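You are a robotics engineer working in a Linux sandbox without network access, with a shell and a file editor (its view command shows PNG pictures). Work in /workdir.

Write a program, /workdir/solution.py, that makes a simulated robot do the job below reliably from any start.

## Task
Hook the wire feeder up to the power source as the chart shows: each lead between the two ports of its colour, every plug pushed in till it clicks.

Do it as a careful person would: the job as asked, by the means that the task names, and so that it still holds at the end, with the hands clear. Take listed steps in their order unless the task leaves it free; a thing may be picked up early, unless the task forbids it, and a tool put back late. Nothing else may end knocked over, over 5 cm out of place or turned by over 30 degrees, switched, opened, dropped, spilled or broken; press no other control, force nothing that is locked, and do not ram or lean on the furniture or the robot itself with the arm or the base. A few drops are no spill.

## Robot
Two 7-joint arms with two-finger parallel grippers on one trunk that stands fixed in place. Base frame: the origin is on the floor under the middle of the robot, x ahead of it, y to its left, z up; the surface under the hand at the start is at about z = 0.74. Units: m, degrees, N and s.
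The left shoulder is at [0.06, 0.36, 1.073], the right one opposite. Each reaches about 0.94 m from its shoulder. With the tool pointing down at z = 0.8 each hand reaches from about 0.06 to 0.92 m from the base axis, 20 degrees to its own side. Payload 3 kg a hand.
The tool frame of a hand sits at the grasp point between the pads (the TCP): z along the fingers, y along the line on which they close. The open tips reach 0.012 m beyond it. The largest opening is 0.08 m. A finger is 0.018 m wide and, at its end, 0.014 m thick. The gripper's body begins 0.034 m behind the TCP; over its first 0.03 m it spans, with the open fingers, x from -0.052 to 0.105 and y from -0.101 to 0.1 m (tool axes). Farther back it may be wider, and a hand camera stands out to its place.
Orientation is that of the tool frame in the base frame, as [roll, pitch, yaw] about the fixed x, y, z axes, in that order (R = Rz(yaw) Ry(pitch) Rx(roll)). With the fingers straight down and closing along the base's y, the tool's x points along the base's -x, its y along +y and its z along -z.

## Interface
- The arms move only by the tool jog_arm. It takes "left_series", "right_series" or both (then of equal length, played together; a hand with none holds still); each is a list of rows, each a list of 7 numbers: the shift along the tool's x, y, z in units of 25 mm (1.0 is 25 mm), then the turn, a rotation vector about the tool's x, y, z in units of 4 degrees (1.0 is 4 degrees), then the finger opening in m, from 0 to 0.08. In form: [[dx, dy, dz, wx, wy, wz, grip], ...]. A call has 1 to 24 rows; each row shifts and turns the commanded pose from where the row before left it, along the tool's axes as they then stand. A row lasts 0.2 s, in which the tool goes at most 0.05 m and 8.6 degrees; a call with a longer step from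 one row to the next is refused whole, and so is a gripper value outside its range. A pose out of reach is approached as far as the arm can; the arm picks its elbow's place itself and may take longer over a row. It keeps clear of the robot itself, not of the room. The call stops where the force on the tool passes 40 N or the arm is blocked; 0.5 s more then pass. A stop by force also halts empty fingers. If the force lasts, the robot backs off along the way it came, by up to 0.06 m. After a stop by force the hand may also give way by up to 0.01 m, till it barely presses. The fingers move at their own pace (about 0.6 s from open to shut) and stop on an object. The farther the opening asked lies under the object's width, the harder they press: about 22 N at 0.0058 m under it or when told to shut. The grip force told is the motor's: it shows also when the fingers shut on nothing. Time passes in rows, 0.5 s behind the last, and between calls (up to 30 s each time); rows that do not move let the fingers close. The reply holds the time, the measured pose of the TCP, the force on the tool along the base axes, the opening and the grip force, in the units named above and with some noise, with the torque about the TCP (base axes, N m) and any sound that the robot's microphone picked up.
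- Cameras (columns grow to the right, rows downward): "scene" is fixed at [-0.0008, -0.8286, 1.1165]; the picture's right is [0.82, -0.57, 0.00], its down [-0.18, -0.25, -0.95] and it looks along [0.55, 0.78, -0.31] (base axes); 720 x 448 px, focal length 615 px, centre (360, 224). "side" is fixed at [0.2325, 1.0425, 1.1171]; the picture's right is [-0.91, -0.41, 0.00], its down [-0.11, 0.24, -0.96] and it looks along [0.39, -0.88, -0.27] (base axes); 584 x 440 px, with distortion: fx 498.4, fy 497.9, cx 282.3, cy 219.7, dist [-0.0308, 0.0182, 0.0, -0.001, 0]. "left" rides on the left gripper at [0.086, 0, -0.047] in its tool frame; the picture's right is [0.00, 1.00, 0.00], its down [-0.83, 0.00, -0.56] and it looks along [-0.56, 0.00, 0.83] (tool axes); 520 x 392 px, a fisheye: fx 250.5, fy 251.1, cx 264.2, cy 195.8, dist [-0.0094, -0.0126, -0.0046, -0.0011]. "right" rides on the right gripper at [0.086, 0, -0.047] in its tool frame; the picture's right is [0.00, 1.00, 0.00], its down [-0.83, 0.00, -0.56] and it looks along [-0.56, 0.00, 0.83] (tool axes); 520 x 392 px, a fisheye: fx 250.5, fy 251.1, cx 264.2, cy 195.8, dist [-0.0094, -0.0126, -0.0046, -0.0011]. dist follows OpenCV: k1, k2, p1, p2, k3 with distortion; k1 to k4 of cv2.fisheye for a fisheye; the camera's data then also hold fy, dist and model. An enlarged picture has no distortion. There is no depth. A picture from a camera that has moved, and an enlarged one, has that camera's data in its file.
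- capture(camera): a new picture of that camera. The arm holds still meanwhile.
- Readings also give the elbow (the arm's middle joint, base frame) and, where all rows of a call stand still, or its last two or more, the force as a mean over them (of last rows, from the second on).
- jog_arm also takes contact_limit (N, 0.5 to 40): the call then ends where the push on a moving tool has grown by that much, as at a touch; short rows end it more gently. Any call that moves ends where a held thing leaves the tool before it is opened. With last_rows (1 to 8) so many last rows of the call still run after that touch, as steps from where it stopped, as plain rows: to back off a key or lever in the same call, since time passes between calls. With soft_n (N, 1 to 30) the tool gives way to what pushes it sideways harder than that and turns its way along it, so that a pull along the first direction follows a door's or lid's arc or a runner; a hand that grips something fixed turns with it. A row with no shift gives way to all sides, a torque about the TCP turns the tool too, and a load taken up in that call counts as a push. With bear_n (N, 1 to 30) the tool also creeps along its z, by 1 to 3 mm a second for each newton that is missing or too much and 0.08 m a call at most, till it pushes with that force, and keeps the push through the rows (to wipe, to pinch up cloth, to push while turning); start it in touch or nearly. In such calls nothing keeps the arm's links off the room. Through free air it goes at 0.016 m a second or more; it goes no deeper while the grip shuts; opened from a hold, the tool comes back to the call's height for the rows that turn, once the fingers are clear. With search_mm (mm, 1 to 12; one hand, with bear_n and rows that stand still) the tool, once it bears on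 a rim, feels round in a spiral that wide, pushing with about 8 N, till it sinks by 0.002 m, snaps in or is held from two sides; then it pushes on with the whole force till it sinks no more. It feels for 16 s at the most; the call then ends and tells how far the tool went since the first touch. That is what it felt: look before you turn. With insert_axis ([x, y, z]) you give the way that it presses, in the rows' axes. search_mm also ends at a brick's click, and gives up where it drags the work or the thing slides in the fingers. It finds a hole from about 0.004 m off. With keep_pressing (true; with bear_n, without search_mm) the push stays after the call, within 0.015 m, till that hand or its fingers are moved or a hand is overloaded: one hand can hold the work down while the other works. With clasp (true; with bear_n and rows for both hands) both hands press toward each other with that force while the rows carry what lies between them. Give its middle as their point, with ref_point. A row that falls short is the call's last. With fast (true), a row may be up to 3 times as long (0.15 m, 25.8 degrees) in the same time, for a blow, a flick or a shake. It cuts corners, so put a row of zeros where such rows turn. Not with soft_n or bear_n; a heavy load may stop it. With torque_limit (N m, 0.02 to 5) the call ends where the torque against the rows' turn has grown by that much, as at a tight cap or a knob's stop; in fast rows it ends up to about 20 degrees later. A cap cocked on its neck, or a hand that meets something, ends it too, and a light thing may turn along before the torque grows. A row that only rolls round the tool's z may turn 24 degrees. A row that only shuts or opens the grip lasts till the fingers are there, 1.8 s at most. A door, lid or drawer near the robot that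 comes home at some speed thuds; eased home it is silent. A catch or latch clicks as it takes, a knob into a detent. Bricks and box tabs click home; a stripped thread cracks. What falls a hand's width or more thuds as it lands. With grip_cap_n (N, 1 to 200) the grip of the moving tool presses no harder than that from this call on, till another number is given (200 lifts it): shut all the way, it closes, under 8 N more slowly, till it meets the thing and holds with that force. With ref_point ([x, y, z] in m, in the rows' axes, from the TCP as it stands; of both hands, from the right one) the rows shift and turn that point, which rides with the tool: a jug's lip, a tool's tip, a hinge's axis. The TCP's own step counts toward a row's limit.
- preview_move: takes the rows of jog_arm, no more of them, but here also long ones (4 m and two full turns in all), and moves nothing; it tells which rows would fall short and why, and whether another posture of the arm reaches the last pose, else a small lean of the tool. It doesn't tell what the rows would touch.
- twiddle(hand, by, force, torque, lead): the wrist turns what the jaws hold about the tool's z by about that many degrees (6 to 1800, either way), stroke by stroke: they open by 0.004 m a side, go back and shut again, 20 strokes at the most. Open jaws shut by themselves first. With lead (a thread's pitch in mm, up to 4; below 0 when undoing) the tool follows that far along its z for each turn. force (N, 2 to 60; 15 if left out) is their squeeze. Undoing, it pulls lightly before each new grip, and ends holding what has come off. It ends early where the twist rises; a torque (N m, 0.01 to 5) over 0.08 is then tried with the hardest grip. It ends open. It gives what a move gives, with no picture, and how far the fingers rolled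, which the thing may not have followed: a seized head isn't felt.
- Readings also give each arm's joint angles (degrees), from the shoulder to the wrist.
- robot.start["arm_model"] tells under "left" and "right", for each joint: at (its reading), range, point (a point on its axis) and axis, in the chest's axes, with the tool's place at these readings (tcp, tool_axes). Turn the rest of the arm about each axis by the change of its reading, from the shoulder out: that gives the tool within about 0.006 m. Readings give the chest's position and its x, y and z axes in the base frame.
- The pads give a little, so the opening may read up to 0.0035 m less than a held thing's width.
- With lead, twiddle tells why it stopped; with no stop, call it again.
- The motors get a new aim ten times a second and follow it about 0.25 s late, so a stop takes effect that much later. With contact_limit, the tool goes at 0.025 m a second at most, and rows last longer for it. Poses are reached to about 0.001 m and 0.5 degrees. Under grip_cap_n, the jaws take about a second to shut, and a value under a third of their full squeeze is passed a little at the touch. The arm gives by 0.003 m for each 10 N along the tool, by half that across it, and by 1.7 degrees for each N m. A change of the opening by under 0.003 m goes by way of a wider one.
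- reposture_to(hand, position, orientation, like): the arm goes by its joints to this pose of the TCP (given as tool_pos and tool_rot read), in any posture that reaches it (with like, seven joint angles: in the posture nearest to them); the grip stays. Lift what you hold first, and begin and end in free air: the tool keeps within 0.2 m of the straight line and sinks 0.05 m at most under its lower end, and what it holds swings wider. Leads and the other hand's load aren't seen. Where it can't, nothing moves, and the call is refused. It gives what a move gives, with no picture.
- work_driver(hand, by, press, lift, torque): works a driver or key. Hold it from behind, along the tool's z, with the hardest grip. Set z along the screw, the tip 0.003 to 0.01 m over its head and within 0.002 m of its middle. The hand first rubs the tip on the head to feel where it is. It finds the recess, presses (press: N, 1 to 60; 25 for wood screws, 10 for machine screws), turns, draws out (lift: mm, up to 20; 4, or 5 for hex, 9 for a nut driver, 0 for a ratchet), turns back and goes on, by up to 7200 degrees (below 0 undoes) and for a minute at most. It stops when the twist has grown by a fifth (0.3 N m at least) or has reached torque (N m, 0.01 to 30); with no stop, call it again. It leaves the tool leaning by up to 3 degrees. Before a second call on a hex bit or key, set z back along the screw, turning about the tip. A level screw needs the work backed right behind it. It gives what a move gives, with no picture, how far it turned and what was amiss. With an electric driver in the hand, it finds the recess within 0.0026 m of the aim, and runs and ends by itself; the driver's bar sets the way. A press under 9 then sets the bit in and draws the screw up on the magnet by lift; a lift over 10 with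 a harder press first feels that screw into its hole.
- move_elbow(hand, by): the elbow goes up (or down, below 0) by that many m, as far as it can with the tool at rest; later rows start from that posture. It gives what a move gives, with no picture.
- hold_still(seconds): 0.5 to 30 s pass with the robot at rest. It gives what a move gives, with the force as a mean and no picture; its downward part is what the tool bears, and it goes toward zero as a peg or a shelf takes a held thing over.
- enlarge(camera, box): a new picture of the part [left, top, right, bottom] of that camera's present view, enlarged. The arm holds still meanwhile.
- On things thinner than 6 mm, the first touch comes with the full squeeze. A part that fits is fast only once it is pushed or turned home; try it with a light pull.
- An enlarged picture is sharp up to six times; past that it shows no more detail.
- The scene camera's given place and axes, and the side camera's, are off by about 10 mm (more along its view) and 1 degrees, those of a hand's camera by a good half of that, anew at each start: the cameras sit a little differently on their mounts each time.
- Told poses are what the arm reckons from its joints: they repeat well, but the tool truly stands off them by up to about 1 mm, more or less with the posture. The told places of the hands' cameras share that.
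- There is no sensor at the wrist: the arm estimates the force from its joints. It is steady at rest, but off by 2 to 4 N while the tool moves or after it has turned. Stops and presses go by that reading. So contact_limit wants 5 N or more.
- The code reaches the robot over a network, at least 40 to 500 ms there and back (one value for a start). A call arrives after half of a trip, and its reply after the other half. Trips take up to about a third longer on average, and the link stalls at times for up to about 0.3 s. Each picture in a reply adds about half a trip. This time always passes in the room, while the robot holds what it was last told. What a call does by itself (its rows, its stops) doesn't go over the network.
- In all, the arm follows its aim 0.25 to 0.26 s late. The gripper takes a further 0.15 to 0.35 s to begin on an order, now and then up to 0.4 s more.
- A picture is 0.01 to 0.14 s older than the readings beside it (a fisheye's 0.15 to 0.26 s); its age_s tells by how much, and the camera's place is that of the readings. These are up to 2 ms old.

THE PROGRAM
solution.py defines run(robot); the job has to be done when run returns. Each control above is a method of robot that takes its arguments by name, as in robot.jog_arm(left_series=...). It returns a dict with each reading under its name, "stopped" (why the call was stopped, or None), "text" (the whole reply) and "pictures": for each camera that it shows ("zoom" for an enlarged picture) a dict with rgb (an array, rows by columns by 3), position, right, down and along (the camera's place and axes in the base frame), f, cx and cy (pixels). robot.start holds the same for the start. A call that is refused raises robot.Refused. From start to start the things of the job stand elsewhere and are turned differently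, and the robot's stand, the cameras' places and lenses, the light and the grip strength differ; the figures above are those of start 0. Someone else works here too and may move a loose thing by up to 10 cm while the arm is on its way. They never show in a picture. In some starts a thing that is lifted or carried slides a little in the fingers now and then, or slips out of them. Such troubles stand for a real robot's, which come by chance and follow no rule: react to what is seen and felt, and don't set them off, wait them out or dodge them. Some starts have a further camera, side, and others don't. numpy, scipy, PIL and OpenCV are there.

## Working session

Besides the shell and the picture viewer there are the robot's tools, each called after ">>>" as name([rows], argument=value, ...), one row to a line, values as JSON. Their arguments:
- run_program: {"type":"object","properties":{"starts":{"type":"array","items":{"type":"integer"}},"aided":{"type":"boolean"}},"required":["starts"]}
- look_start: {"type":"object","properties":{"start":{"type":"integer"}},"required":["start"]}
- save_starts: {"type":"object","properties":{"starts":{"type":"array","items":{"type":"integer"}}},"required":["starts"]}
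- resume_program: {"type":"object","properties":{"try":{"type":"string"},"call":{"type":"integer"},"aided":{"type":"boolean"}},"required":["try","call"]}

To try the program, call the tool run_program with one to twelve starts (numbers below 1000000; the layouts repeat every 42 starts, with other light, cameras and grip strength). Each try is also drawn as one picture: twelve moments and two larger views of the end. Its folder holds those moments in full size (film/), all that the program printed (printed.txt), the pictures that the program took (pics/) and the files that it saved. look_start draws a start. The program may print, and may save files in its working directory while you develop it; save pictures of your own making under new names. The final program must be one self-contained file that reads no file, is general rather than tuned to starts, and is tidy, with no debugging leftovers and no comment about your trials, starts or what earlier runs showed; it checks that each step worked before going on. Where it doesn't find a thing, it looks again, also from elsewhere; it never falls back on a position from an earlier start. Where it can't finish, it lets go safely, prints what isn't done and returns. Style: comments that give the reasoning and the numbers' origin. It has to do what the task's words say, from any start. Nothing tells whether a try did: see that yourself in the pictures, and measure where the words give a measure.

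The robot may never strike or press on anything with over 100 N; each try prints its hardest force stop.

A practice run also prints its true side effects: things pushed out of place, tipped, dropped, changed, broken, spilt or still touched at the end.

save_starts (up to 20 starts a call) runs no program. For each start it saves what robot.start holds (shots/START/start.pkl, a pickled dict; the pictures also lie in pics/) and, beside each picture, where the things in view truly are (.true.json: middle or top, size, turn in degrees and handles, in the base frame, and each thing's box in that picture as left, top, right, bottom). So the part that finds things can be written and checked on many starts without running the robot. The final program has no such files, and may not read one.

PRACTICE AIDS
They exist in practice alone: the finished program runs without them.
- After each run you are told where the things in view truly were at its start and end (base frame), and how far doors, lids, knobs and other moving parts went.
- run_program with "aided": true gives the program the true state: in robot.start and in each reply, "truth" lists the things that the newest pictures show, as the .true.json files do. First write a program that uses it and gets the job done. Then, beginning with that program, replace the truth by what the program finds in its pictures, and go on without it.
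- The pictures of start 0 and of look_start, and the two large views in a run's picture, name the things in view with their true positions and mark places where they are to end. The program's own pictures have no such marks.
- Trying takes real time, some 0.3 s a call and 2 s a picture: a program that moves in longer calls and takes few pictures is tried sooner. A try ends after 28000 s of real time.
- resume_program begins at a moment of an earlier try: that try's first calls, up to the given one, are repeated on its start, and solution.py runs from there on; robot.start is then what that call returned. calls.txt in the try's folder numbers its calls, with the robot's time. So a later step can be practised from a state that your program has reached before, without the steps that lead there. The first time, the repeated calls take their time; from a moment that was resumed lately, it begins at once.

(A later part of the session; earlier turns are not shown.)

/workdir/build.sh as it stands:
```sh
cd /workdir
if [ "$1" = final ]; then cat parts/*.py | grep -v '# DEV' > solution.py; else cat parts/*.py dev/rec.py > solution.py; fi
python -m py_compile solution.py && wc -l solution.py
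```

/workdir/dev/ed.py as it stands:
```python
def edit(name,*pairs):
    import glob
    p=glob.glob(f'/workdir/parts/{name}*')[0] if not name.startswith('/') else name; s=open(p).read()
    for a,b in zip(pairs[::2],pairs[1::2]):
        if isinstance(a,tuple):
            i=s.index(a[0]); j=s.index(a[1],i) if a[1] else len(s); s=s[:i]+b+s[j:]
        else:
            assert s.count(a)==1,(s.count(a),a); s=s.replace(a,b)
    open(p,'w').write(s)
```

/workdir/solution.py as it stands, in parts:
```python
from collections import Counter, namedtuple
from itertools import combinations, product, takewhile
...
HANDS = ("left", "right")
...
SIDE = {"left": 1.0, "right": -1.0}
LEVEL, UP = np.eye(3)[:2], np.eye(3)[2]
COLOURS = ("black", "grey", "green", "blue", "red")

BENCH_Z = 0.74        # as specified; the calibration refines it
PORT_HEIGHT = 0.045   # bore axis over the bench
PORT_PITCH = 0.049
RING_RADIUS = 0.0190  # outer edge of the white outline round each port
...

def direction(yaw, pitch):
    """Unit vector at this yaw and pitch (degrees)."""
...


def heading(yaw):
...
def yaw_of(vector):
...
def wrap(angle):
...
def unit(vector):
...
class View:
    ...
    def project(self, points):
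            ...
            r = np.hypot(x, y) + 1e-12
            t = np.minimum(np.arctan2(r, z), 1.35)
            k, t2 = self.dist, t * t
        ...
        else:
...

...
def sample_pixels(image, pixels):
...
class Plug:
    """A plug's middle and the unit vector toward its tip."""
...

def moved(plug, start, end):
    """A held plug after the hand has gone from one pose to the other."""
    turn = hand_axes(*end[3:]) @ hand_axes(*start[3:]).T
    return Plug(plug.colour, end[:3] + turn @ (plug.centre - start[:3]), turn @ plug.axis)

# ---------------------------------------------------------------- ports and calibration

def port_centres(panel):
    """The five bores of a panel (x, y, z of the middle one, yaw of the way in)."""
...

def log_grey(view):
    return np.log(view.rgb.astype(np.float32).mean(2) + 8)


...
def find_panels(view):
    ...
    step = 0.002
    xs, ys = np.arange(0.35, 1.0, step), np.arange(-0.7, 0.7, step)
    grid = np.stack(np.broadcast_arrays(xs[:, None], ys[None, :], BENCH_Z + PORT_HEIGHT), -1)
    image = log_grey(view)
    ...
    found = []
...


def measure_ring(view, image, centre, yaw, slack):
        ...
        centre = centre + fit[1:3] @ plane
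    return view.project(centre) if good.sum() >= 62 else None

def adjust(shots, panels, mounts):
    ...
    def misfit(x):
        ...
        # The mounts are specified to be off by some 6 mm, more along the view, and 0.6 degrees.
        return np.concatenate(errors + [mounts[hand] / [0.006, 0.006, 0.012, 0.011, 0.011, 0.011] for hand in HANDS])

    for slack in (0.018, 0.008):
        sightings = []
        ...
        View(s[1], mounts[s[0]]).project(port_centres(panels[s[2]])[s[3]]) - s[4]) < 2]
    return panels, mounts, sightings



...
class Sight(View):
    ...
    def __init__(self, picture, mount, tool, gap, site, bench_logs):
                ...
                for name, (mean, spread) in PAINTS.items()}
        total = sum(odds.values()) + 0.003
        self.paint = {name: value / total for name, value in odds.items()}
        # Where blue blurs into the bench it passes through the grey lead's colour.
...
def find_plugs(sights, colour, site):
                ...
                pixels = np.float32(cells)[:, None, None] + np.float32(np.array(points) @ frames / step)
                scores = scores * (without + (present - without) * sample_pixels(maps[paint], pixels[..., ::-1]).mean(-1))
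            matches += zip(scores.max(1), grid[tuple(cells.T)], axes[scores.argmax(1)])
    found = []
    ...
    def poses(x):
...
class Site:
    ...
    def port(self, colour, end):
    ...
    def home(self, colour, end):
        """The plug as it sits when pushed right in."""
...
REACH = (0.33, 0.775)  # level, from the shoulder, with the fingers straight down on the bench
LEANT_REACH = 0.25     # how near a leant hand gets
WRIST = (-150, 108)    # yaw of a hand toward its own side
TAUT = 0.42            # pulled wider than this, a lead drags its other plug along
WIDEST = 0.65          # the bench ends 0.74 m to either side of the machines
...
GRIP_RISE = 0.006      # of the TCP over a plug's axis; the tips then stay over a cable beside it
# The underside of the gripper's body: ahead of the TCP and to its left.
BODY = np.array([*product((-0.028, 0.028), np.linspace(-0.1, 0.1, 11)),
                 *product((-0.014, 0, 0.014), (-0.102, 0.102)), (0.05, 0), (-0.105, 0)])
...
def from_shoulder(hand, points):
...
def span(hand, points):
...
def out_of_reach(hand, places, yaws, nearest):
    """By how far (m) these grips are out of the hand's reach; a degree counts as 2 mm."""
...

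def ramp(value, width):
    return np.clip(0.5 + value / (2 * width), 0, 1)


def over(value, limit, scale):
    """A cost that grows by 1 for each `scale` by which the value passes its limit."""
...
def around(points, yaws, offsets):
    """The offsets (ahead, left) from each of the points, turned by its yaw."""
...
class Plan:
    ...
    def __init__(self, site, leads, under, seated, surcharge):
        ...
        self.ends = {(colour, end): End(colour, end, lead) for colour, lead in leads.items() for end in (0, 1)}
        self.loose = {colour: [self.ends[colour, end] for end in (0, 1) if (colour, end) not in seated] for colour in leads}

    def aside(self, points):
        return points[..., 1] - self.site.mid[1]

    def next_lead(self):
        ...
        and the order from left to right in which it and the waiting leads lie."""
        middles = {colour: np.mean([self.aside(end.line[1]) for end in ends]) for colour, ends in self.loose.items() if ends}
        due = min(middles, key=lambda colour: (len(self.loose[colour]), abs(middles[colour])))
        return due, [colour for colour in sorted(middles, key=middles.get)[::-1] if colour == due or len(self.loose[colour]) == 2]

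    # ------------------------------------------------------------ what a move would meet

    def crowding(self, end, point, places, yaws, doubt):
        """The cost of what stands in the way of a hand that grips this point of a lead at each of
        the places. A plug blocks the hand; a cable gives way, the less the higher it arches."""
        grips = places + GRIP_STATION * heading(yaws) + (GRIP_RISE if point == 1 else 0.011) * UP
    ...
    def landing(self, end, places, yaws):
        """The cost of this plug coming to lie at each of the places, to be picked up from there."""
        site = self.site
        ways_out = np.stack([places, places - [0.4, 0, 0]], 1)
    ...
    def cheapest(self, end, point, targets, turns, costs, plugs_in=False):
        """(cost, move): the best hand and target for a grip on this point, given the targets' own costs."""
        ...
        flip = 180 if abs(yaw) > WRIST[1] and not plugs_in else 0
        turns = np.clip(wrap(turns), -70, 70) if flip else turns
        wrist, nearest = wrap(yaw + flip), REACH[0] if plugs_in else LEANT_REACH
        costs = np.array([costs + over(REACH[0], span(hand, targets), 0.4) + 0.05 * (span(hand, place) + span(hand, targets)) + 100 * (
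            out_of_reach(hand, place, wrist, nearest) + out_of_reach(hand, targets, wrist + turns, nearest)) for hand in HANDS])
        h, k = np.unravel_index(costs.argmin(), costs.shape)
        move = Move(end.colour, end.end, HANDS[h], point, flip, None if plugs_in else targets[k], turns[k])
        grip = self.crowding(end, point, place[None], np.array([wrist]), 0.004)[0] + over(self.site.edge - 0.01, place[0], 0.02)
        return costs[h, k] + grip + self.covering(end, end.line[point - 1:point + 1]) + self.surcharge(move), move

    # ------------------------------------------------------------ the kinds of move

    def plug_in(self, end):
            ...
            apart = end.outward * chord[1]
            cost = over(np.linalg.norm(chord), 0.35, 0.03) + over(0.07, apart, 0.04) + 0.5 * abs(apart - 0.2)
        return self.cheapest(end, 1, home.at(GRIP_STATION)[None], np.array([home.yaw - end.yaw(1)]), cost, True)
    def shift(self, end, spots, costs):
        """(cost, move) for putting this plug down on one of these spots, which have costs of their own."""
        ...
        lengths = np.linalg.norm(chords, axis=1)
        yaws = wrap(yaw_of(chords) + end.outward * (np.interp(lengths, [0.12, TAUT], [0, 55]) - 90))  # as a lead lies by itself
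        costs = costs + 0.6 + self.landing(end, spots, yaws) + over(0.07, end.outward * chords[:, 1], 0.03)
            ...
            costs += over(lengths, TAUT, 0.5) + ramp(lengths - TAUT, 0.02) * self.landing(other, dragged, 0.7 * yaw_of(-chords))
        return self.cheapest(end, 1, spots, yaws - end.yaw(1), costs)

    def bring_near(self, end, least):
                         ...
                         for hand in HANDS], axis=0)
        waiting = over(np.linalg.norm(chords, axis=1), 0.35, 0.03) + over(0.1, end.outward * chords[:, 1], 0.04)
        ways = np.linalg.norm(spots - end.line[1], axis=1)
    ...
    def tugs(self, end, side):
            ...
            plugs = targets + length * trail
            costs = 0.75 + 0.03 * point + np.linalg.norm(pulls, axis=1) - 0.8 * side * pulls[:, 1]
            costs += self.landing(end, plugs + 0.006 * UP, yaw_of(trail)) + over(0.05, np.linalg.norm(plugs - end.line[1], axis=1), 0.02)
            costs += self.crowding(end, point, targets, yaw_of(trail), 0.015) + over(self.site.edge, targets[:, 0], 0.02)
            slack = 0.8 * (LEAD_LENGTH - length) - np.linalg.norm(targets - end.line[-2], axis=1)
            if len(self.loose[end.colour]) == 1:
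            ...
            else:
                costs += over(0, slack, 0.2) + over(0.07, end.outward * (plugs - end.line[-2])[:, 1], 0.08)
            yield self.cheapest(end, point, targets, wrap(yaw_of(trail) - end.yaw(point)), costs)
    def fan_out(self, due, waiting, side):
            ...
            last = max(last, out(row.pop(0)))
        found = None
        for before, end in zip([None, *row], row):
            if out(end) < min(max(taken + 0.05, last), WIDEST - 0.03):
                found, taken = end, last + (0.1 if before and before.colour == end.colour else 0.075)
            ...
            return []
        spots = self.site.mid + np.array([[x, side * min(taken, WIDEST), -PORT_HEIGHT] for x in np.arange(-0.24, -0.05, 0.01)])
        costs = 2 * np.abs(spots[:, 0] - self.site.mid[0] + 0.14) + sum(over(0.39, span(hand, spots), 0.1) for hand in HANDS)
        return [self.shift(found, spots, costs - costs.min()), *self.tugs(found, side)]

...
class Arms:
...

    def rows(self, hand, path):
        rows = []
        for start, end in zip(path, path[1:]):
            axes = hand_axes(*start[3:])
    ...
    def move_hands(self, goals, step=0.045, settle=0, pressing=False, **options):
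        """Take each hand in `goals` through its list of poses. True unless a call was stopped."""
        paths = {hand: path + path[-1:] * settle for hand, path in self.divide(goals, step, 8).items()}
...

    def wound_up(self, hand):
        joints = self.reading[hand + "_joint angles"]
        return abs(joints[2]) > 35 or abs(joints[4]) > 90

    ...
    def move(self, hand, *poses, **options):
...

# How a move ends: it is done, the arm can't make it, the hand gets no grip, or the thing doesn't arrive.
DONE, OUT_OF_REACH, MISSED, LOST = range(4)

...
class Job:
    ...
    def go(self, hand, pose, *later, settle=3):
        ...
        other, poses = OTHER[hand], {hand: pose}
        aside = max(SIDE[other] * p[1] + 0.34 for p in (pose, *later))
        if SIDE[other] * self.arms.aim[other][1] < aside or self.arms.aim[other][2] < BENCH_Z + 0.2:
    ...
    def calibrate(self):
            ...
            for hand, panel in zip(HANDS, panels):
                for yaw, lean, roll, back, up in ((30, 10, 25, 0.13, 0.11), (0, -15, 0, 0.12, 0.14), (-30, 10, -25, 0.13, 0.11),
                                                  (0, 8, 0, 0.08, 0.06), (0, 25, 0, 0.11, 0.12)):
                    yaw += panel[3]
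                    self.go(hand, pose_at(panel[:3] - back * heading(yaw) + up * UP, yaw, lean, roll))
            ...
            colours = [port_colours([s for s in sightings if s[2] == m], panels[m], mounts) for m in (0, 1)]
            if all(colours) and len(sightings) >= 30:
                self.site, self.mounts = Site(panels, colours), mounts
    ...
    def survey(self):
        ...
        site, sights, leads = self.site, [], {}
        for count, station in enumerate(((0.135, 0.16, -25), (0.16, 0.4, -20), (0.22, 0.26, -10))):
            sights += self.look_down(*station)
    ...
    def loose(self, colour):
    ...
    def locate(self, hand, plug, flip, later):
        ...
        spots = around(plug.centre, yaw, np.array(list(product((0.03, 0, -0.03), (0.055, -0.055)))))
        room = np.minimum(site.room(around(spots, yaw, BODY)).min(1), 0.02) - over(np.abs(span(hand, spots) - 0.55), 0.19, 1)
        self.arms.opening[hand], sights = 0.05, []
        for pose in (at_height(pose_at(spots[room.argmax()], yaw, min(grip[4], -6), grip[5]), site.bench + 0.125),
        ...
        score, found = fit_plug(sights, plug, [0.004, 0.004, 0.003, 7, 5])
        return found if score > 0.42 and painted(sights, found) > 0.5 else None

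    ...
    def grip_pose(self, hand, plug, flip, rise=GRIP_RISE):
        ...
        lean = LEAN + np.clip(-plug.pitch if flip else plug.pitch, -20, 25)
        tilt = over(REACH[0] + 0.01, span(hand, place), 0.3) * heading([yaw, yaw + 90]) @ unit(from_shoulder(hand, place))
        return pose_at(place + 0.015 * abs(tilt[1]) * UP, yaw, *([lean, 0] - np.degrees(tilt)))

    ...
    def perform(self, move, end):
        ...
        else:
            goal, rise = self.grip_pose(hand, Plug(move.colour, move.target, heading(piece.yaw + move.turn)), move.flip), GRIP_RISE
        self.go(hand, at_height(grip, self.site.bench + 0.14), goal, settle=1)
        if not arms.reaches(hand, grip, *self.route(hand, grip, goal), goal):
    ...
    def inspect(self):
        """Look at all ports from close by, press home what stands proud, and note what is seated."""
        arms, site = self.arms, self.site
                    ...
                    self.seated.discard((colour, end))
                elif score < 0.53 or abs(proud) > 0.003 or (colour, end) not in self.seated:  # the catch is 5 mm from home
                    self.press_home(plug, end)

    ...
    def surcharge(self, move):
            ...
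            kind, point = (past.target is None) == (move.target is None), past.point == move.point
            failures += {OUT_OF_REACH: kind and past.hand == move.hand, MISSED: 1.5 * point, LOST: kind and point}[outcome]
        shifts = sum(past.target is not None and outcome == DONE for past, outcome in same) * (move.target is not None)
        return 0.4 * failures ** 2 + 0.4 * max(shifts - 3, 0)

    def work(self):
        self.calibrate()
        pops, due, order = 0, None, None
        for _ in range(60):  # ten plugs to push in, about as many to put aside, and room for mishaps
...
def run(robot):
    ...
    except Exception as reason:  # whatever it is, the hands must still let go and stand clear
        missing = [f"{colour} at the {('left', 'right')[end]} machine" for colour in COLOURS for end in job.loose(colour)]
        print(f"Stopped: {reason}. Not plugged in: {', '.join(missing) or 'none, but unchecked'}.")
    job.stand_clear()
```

```bash
cd /workdir; mkdir -p dev/pre_tidy && cp parts/*.py dev/pre_tidy/; cd dev; for g in "44 45 46" "47 48 52" "53 55 56" "58 59 61"; do (for s in $g; do python t_replan.py 017_start$s:$(seq -s: 1 30); done > /tmp/A_${g:0:2}.txt &) ; done; sleep 100
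python - <<'E'
from ed import edit
edit('10',"from collections import",'''"""Hook the wire feeder up to the power source: five leads, each between the two ports of its colour.

1. The ports' white outlines, seen from several sides, give the ports' places and colours and
   calibrate the two hand cameras.
2. Before every move the leads are traced anew and one move is planned: a plug is pushed into its
   port, or first put where it is out of the way or within reach. So what slips or is moved is
   simply found again.
3. A held plug is measured in front of its port by both hands' cameras, felt into the bore and
   pushed till it clicks.
4. At the end, and whenever a plug is heard to pop out, all ten ports are inspected.

Lengths are in m, angles in degrees, forces in N. End 0 of a lead belongs to the left machine,
end 1 to the right one. A hand's pose is (x, y, z, yaw, lean, roll), see `hand_axes`.
"""
from collections import''',
"BENCH_Z = 0.74        # as specified; the calibration refines it\n",
"BENCH_Z = 0.74        # as specified; the calibration refines it\n# The machines' dimensions, measured in calibrated pictures.\n",
"def direction(","# ---------------------------------------------------------------- geometry and pictures\n\ndef direction(",
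"np.minimum(np.arctan2(r, z), 1.35)","np.minimum(np.arctan2(r, z), 1.35)  # far outside the picture the polynomial folds back")
edit('15',"\n\n\n\ndef moved","\n\n\ndef moved")
edit('20',"\n# ---------------------------------------------------------------- ports","\n\n# ---------------------------------------------------------------- ports",
'def log_grey(view):\n','def log_grey(view):\n    """In logs, contrast is the same at any exposure; the offset calms the grain in the dark."""\n',
"np.arange(-0.7, 0.7, step)\n","np.arange(-0.7, 0.7, step)  # all that the arms can reach\n",
"    return view.project(centre) if good.sum() >= 62 else None","    return view.project(centre) if good.sum() >= 62 else None  # a partly hidden outline would be biased",
"        return np.concatenate(errors + [mounts[hand] / [0.006, 0.006, 0.012, 0.011, 0.011, 0.011] for hand in HANDS])",
"        doubt = [0.006, 0.006, 0.012, 0.011, 0.011, 0.011]\n        return np.concatenate(errors + [mounts[hand] / doubt for hand in HANDS])",
"for slack in (0.018, 0.008):","for slack in (0.018, 0.008):  # under half the ports' pitch, so that none is taken for its neighbour",
"    return panels, mounts, sightings\n\n","    return panels, mounts, sightings\n")
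edit('30',"        total = sum(odds.values()) + 0.003\n","        total = sum(odds.values()) + 0.003  # the odds that it is none of these\n",
'''                scores = scores * (without + (present - without) * sample_pixels(maps[paint], pixels[..., ::-1]).mean(-1))
''','''                share = sample_pixels(maps[paint], pixels[..., ::-1]).mean(-1)
                scores = scores * (without + (present - without) * share)
''')
edit('40',
('        self.loose = {','    def aside'),'''        self.loose = {colour: [self.ends[colour, end] for end in (0, 1) if (colour, end) not in seated]
                      for colour in leads}

''',
'    def aside(self, points):\n','    def aside(self, points):\n        """How far to the left of the machines\' middle."""\n',
('        middles = {','    # ------------------------------------------------------------ what'),
'''        middles = {colour: np.mean([self.aside(end.line[1]) for end in ends])
                   for colour, ends in self.loose.items() if ends}
        due = min(middles, key=lambda colour: (len(self.loose[colour]), abs(middles[colour])))
        order = sorted(middles, key=middles.get, reverse=True)
        return due, [colour for colour in order if colour == due or len(self.loose[colour]) == 2]

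''',
'''the places. A plug blocks the hand; a cable gives way, the less the higher it arches."""''',
'''the places, which are known to within `doubt`. A machine or a plug blocks the hand; a cable
        gives way, the less the higher it arches."""''',
'''to be picked up from there."""''','''to be picked up from there.
        Inside the loop of a connected lead it is fenced in."""''',
('        turns = np.clip(wrap','        h, k = '),'''        turns = np.clip(wrap(turns), -70, 70) if flip else turns
        wrist, nearest = wrap(yaw + flip), REACH[0] if plugs_in else LEANT_REACH

        def strain(hand):
            beyond = out_of_reach(hand, place, wrist, nearest) + out_of_reach(hand, targets, wrist + turns, nearest)
            spans = span(hand, targets)
            return 100 * beyond + over(REACH[0], spans, 0.4) + 0.05 * (span(hand, place) + spans)

        costs = np.array([costs + strain(hand) for hand in HANDS])
''',
"0.004)[0] + over(self.site.edge - 0.01, place[0], 0.02)\n","0.004)[0]\n        grip += over(self.site.edge - 0.01, place[0], 0.02)\n",
('        yaws = wrap(yaw_of(chords)','        return self.cheapest(end, 1, spots'),
'''        # By itself a lead lies in a U, whose ends splay out as they are drawn apart.
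        yaws = wrap(yaw_of(chords) + end.outward * (np.interp(lengths, [0.12, TAUT], [0, 55]) - 90))
        costs = costs + SHIFT_COST + self.landing(end, spots, yaws) + over(APART, end.outward * chords[:, 1], 0.03)
        if len(self.loose[end.colour]) == 1:  # a pull of 9 N would unseat the other plug
            costs += over(lengths, SLACK - 0.02, 0.02)
        else:
            dragged = spots - chords * np.minimum(TAUT / lengths, 1)[:, None]
            follows = self.landing(self.ends[end.colour, 1 - end.end], dragged, 0.7 * yaw_of(-chords))
            costs += over(lengths, TAUT, 0.5) + ramp(lengths - TAUT, 0.02) * follows
''',
"over(np.linalg.norm(chord), 0.35, 0.03) + over(0.07, apart, 0.04)","over(np.linalg.norm(chord), SLACK, 0.03) + over(APART, apart, 0.04)",
"axis=1), 0.35, 0.03) + over(0.1,","axis=1), SLACK, 0.03) + over(0.1,",
"TAUT = 0.42 ","APART = 0.07           # with its plugs less far apart sideways, a lead crosses itself\nSLACK = 0.35           # up to this span a lead pulls on neither plug\nTAUT = 0.42 ",
"# The underside of","SHIFT_COST = 0.6       # of a move that connects nothing\nTUG_COST = 0.75        # the same by the cable, which is less well seen and leads the plug loosely\n# The underside of",
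('            costs = 0.75 + 0.03','            slack = 0.8'),'''            costs = TUG_COST + 0.03 * point + np.linalg.norm(pulls, axis=1) - 0.8 * side * pulls[:, 1]
            costs += over(0.05, np.linalg.norm(plugs - end.line[1], axis=1), 0.02)
            costs += over(self.site.edge, targets[:, 0], 0.02)
            costs += self.crowding(end, point, targets, yaw_of(trail), 0.015)
            costs += self.landing(end, plugs + 0.006 * UP, yaw_of(trail))
''',
"over(0.07, end.outward * (plugs","over(APART, end.outward * (plugs",
"        found = None\n        for before","        found = None\n        # Each plug's slot leaves room for the fingers: 0.1 m from its own lead's other plug, 0.075 from another's.\n        for before",
('        spots = self.site.mid + np.array([[x','        return [self.shift(found'),'''        # Best 0.14 m before the machines, where the hand clears them, and not close under a shoulder.
        backs = np.arange(0.24, 0.055, -0.01)
        spots = self.site.mid + [[-back, side * min(taken, WIDEST), -PORT_HEIGHT] for back in backs]
        costs = 2 * np.abs(backs - 0.14) + sum(over(0.39, span(hand, spots), 0.1) for hand in HANDS)
''',
'def ramp(value, width):\n','def ramp(value, width):\n    """A step from 0 to 1 at a value of 0, blurred by `width` to either side."""\n')
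edit('50','''    def rows(self, hand, path):
''','''    def rows(self, hand, path):
        """jog_arm's rows along these poses, in its units of 25 mm and 4 degrees."""
''',
'''        """Take each hand in `goals` through its list of poses. True unless a call was stopped."""''',
'''        """Take each hand in `goals` through its list of poses, then hold still for `settle` rows.
        True unless a call was stopped. A call takes 24 rows of up to 0.05 m and 8.6 degrees."""''',
'''    def wound_up(self, hand):
''','''    def wound_up(self, hand):
        """Whether the upper arm or the forearm has rolled far from its middle."""
''')
edit('60',
"        aside = max(SIDE[other] * p[1] + 0.34 for p in (pose, *later))","        aside = max(SIDE[other] * p[1] + 0.34 for p in (pose, *later))  # room for two wrists, turned any way",
('''                for yaw, lean, roll, back, up in ((30''','''                    yaw += panel[3]'''),"                for yaw, lean, roll, back, up in CALIBRATION_VIEWS:\n",
"enumerate(((0.135, 0.16, -25), (0.16, 0.4, -20), (0.22, 0.26, -10))):","enumerate(SURVEY_STATIONS):",
"\n# How a move ends",'''
# Yaw, lean and roll of a hand, and how far it is before and over the middle port.
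CALIBRATION_VIEWS = ((30, 10, 25, 0.13, 0.11), (0, -15, 0, 0.12, 0.14), (-30, 10, -25, 0.13, 0.11),
                     (0, 8, 0, 0.08, 0.06), (0, 25, 0, 0.11, 0.12))
# How far the hands are before and to either side of the machines' middle, and their lean.
SURVEY_STATIONS = ((0.135, 0.16, -25), (0.16, 0.4, -20), (0.22, 0.26, -10))

# How a move ends''',
"if all(colours) and len(sightings) >= 30:","if all(colours) and len(sightings) >= 30:  # of some 60 that are in view",
'''        room = np.minimum(site.room(around(spots, yaw, BODY)).min(1), 0.02) - over(np.abs(span(hand, spots) - 0.55), 0.19, 1)
''','''        # The first look is from beside the plug, wherever the hand has room and reach; the second from above.
        room = np.minimum(site.room(around(spots, yaw, BODY)).min(1), 0.02)
        room -= over(np.abs(span(hand, spots) - np.mean(REACH)), 0.19, 1)
''',
"        return found if score > 0.42 and","        # The grey plug has the least contrast to the bench and scores about 0.5.\n        return found if score > 0.42 and",
'''        tilt = over(REACH[0] + 0.01, span(hand, place), 0.3) * heading([yaw, yaw + 90]) @ unit(from_shoulder(hand, place))
''','''        outward = heading([yaw, yaw + 90]) @ unit(from_shoulder(hand, place))
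        tilt = over(REACH[0] + 0.01, span(hand, place), 0.3) * outward
''',
'''            goal, rise = self.grip_pose(hand, Plug(move.colour, move.target, heading(piece.yaw + move.turn)), move.flip), GRIP_RISE
''','''            laid = Plug(move.colour, move.target, heading(piece.yaw + move.turn))
            goal, rise = self.grip_pose(hand, laid, move.flip), GRIP_RISE
''',
'''                elif score < 0.53 or abs(proud) > 0.003 or (colour, end) not in self.seated:  # the catch is 5 mm from home
''','''                elif score < 0.53 or abs(proud) > 0.003 or (colour, end) not in self.seated:
''',
'''"""Look at all ports from close by, press home what stands proud, and note what is seated."""''',
'''"""Look at all ports from close by and note what is seated. An empty port scores about 0.35,
        a plug 0.5 (black) to 0.8. A plug is pressed again if it is faintly seen, never clicked,
        or stands proud; the catch is 5 mm from home."""''',
'''            failures += {OUT_OF_REACH: kind and past.hand == move.hand, MISSED: 1.5 * point, LOST: kind and point}[outcome]
''','''            weights = {OUT_OF_REACH: kind and past.hand == move.hand, MISSED: 1.5 * point, LOST: kind and point}
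            failures += weights[outcome]
''',
'''        missing = [f"{colour} at the {('left', 'right')[end]} machine" for colour in COLOURS for end in job.loose(colour)]
''','''        missing = [f"{colour} at the {HANDS[end]} machine" for colour in COLOURS for end in job.loose(colour)]
''',
'    def work(self):\n','    def work(self):\n        """Look, plan a move and make it, till an inspection finds all ten plugs seated."""\n')
E
for g in "44 45 46" "47 48 52" "53 55 56" "58 59 61"; do (for s in $g; do python t_replan.py 017_start$s:$(seq -s: 1 30); done > /tmp/B_${g:0:2}.txt &) ; done; sleep 100; cat /tmp/A_*.txt > /tmp/A; cat /tmp/B_*.txt > /tmp/B; wc -l /tmp/A /tmp/B; diff /tmp/A /tmp/B | head; cd ..; bash build.sh final; awk 'length>120{print FNR": "$0}' solution.py; grep -n -i "log(\|note(\|DEV\|truth" solution.py | grep -v "np.log"
```

```text
  265 /tmp/A
  265 /tmp/B
  530 total
1475 solution.py
```

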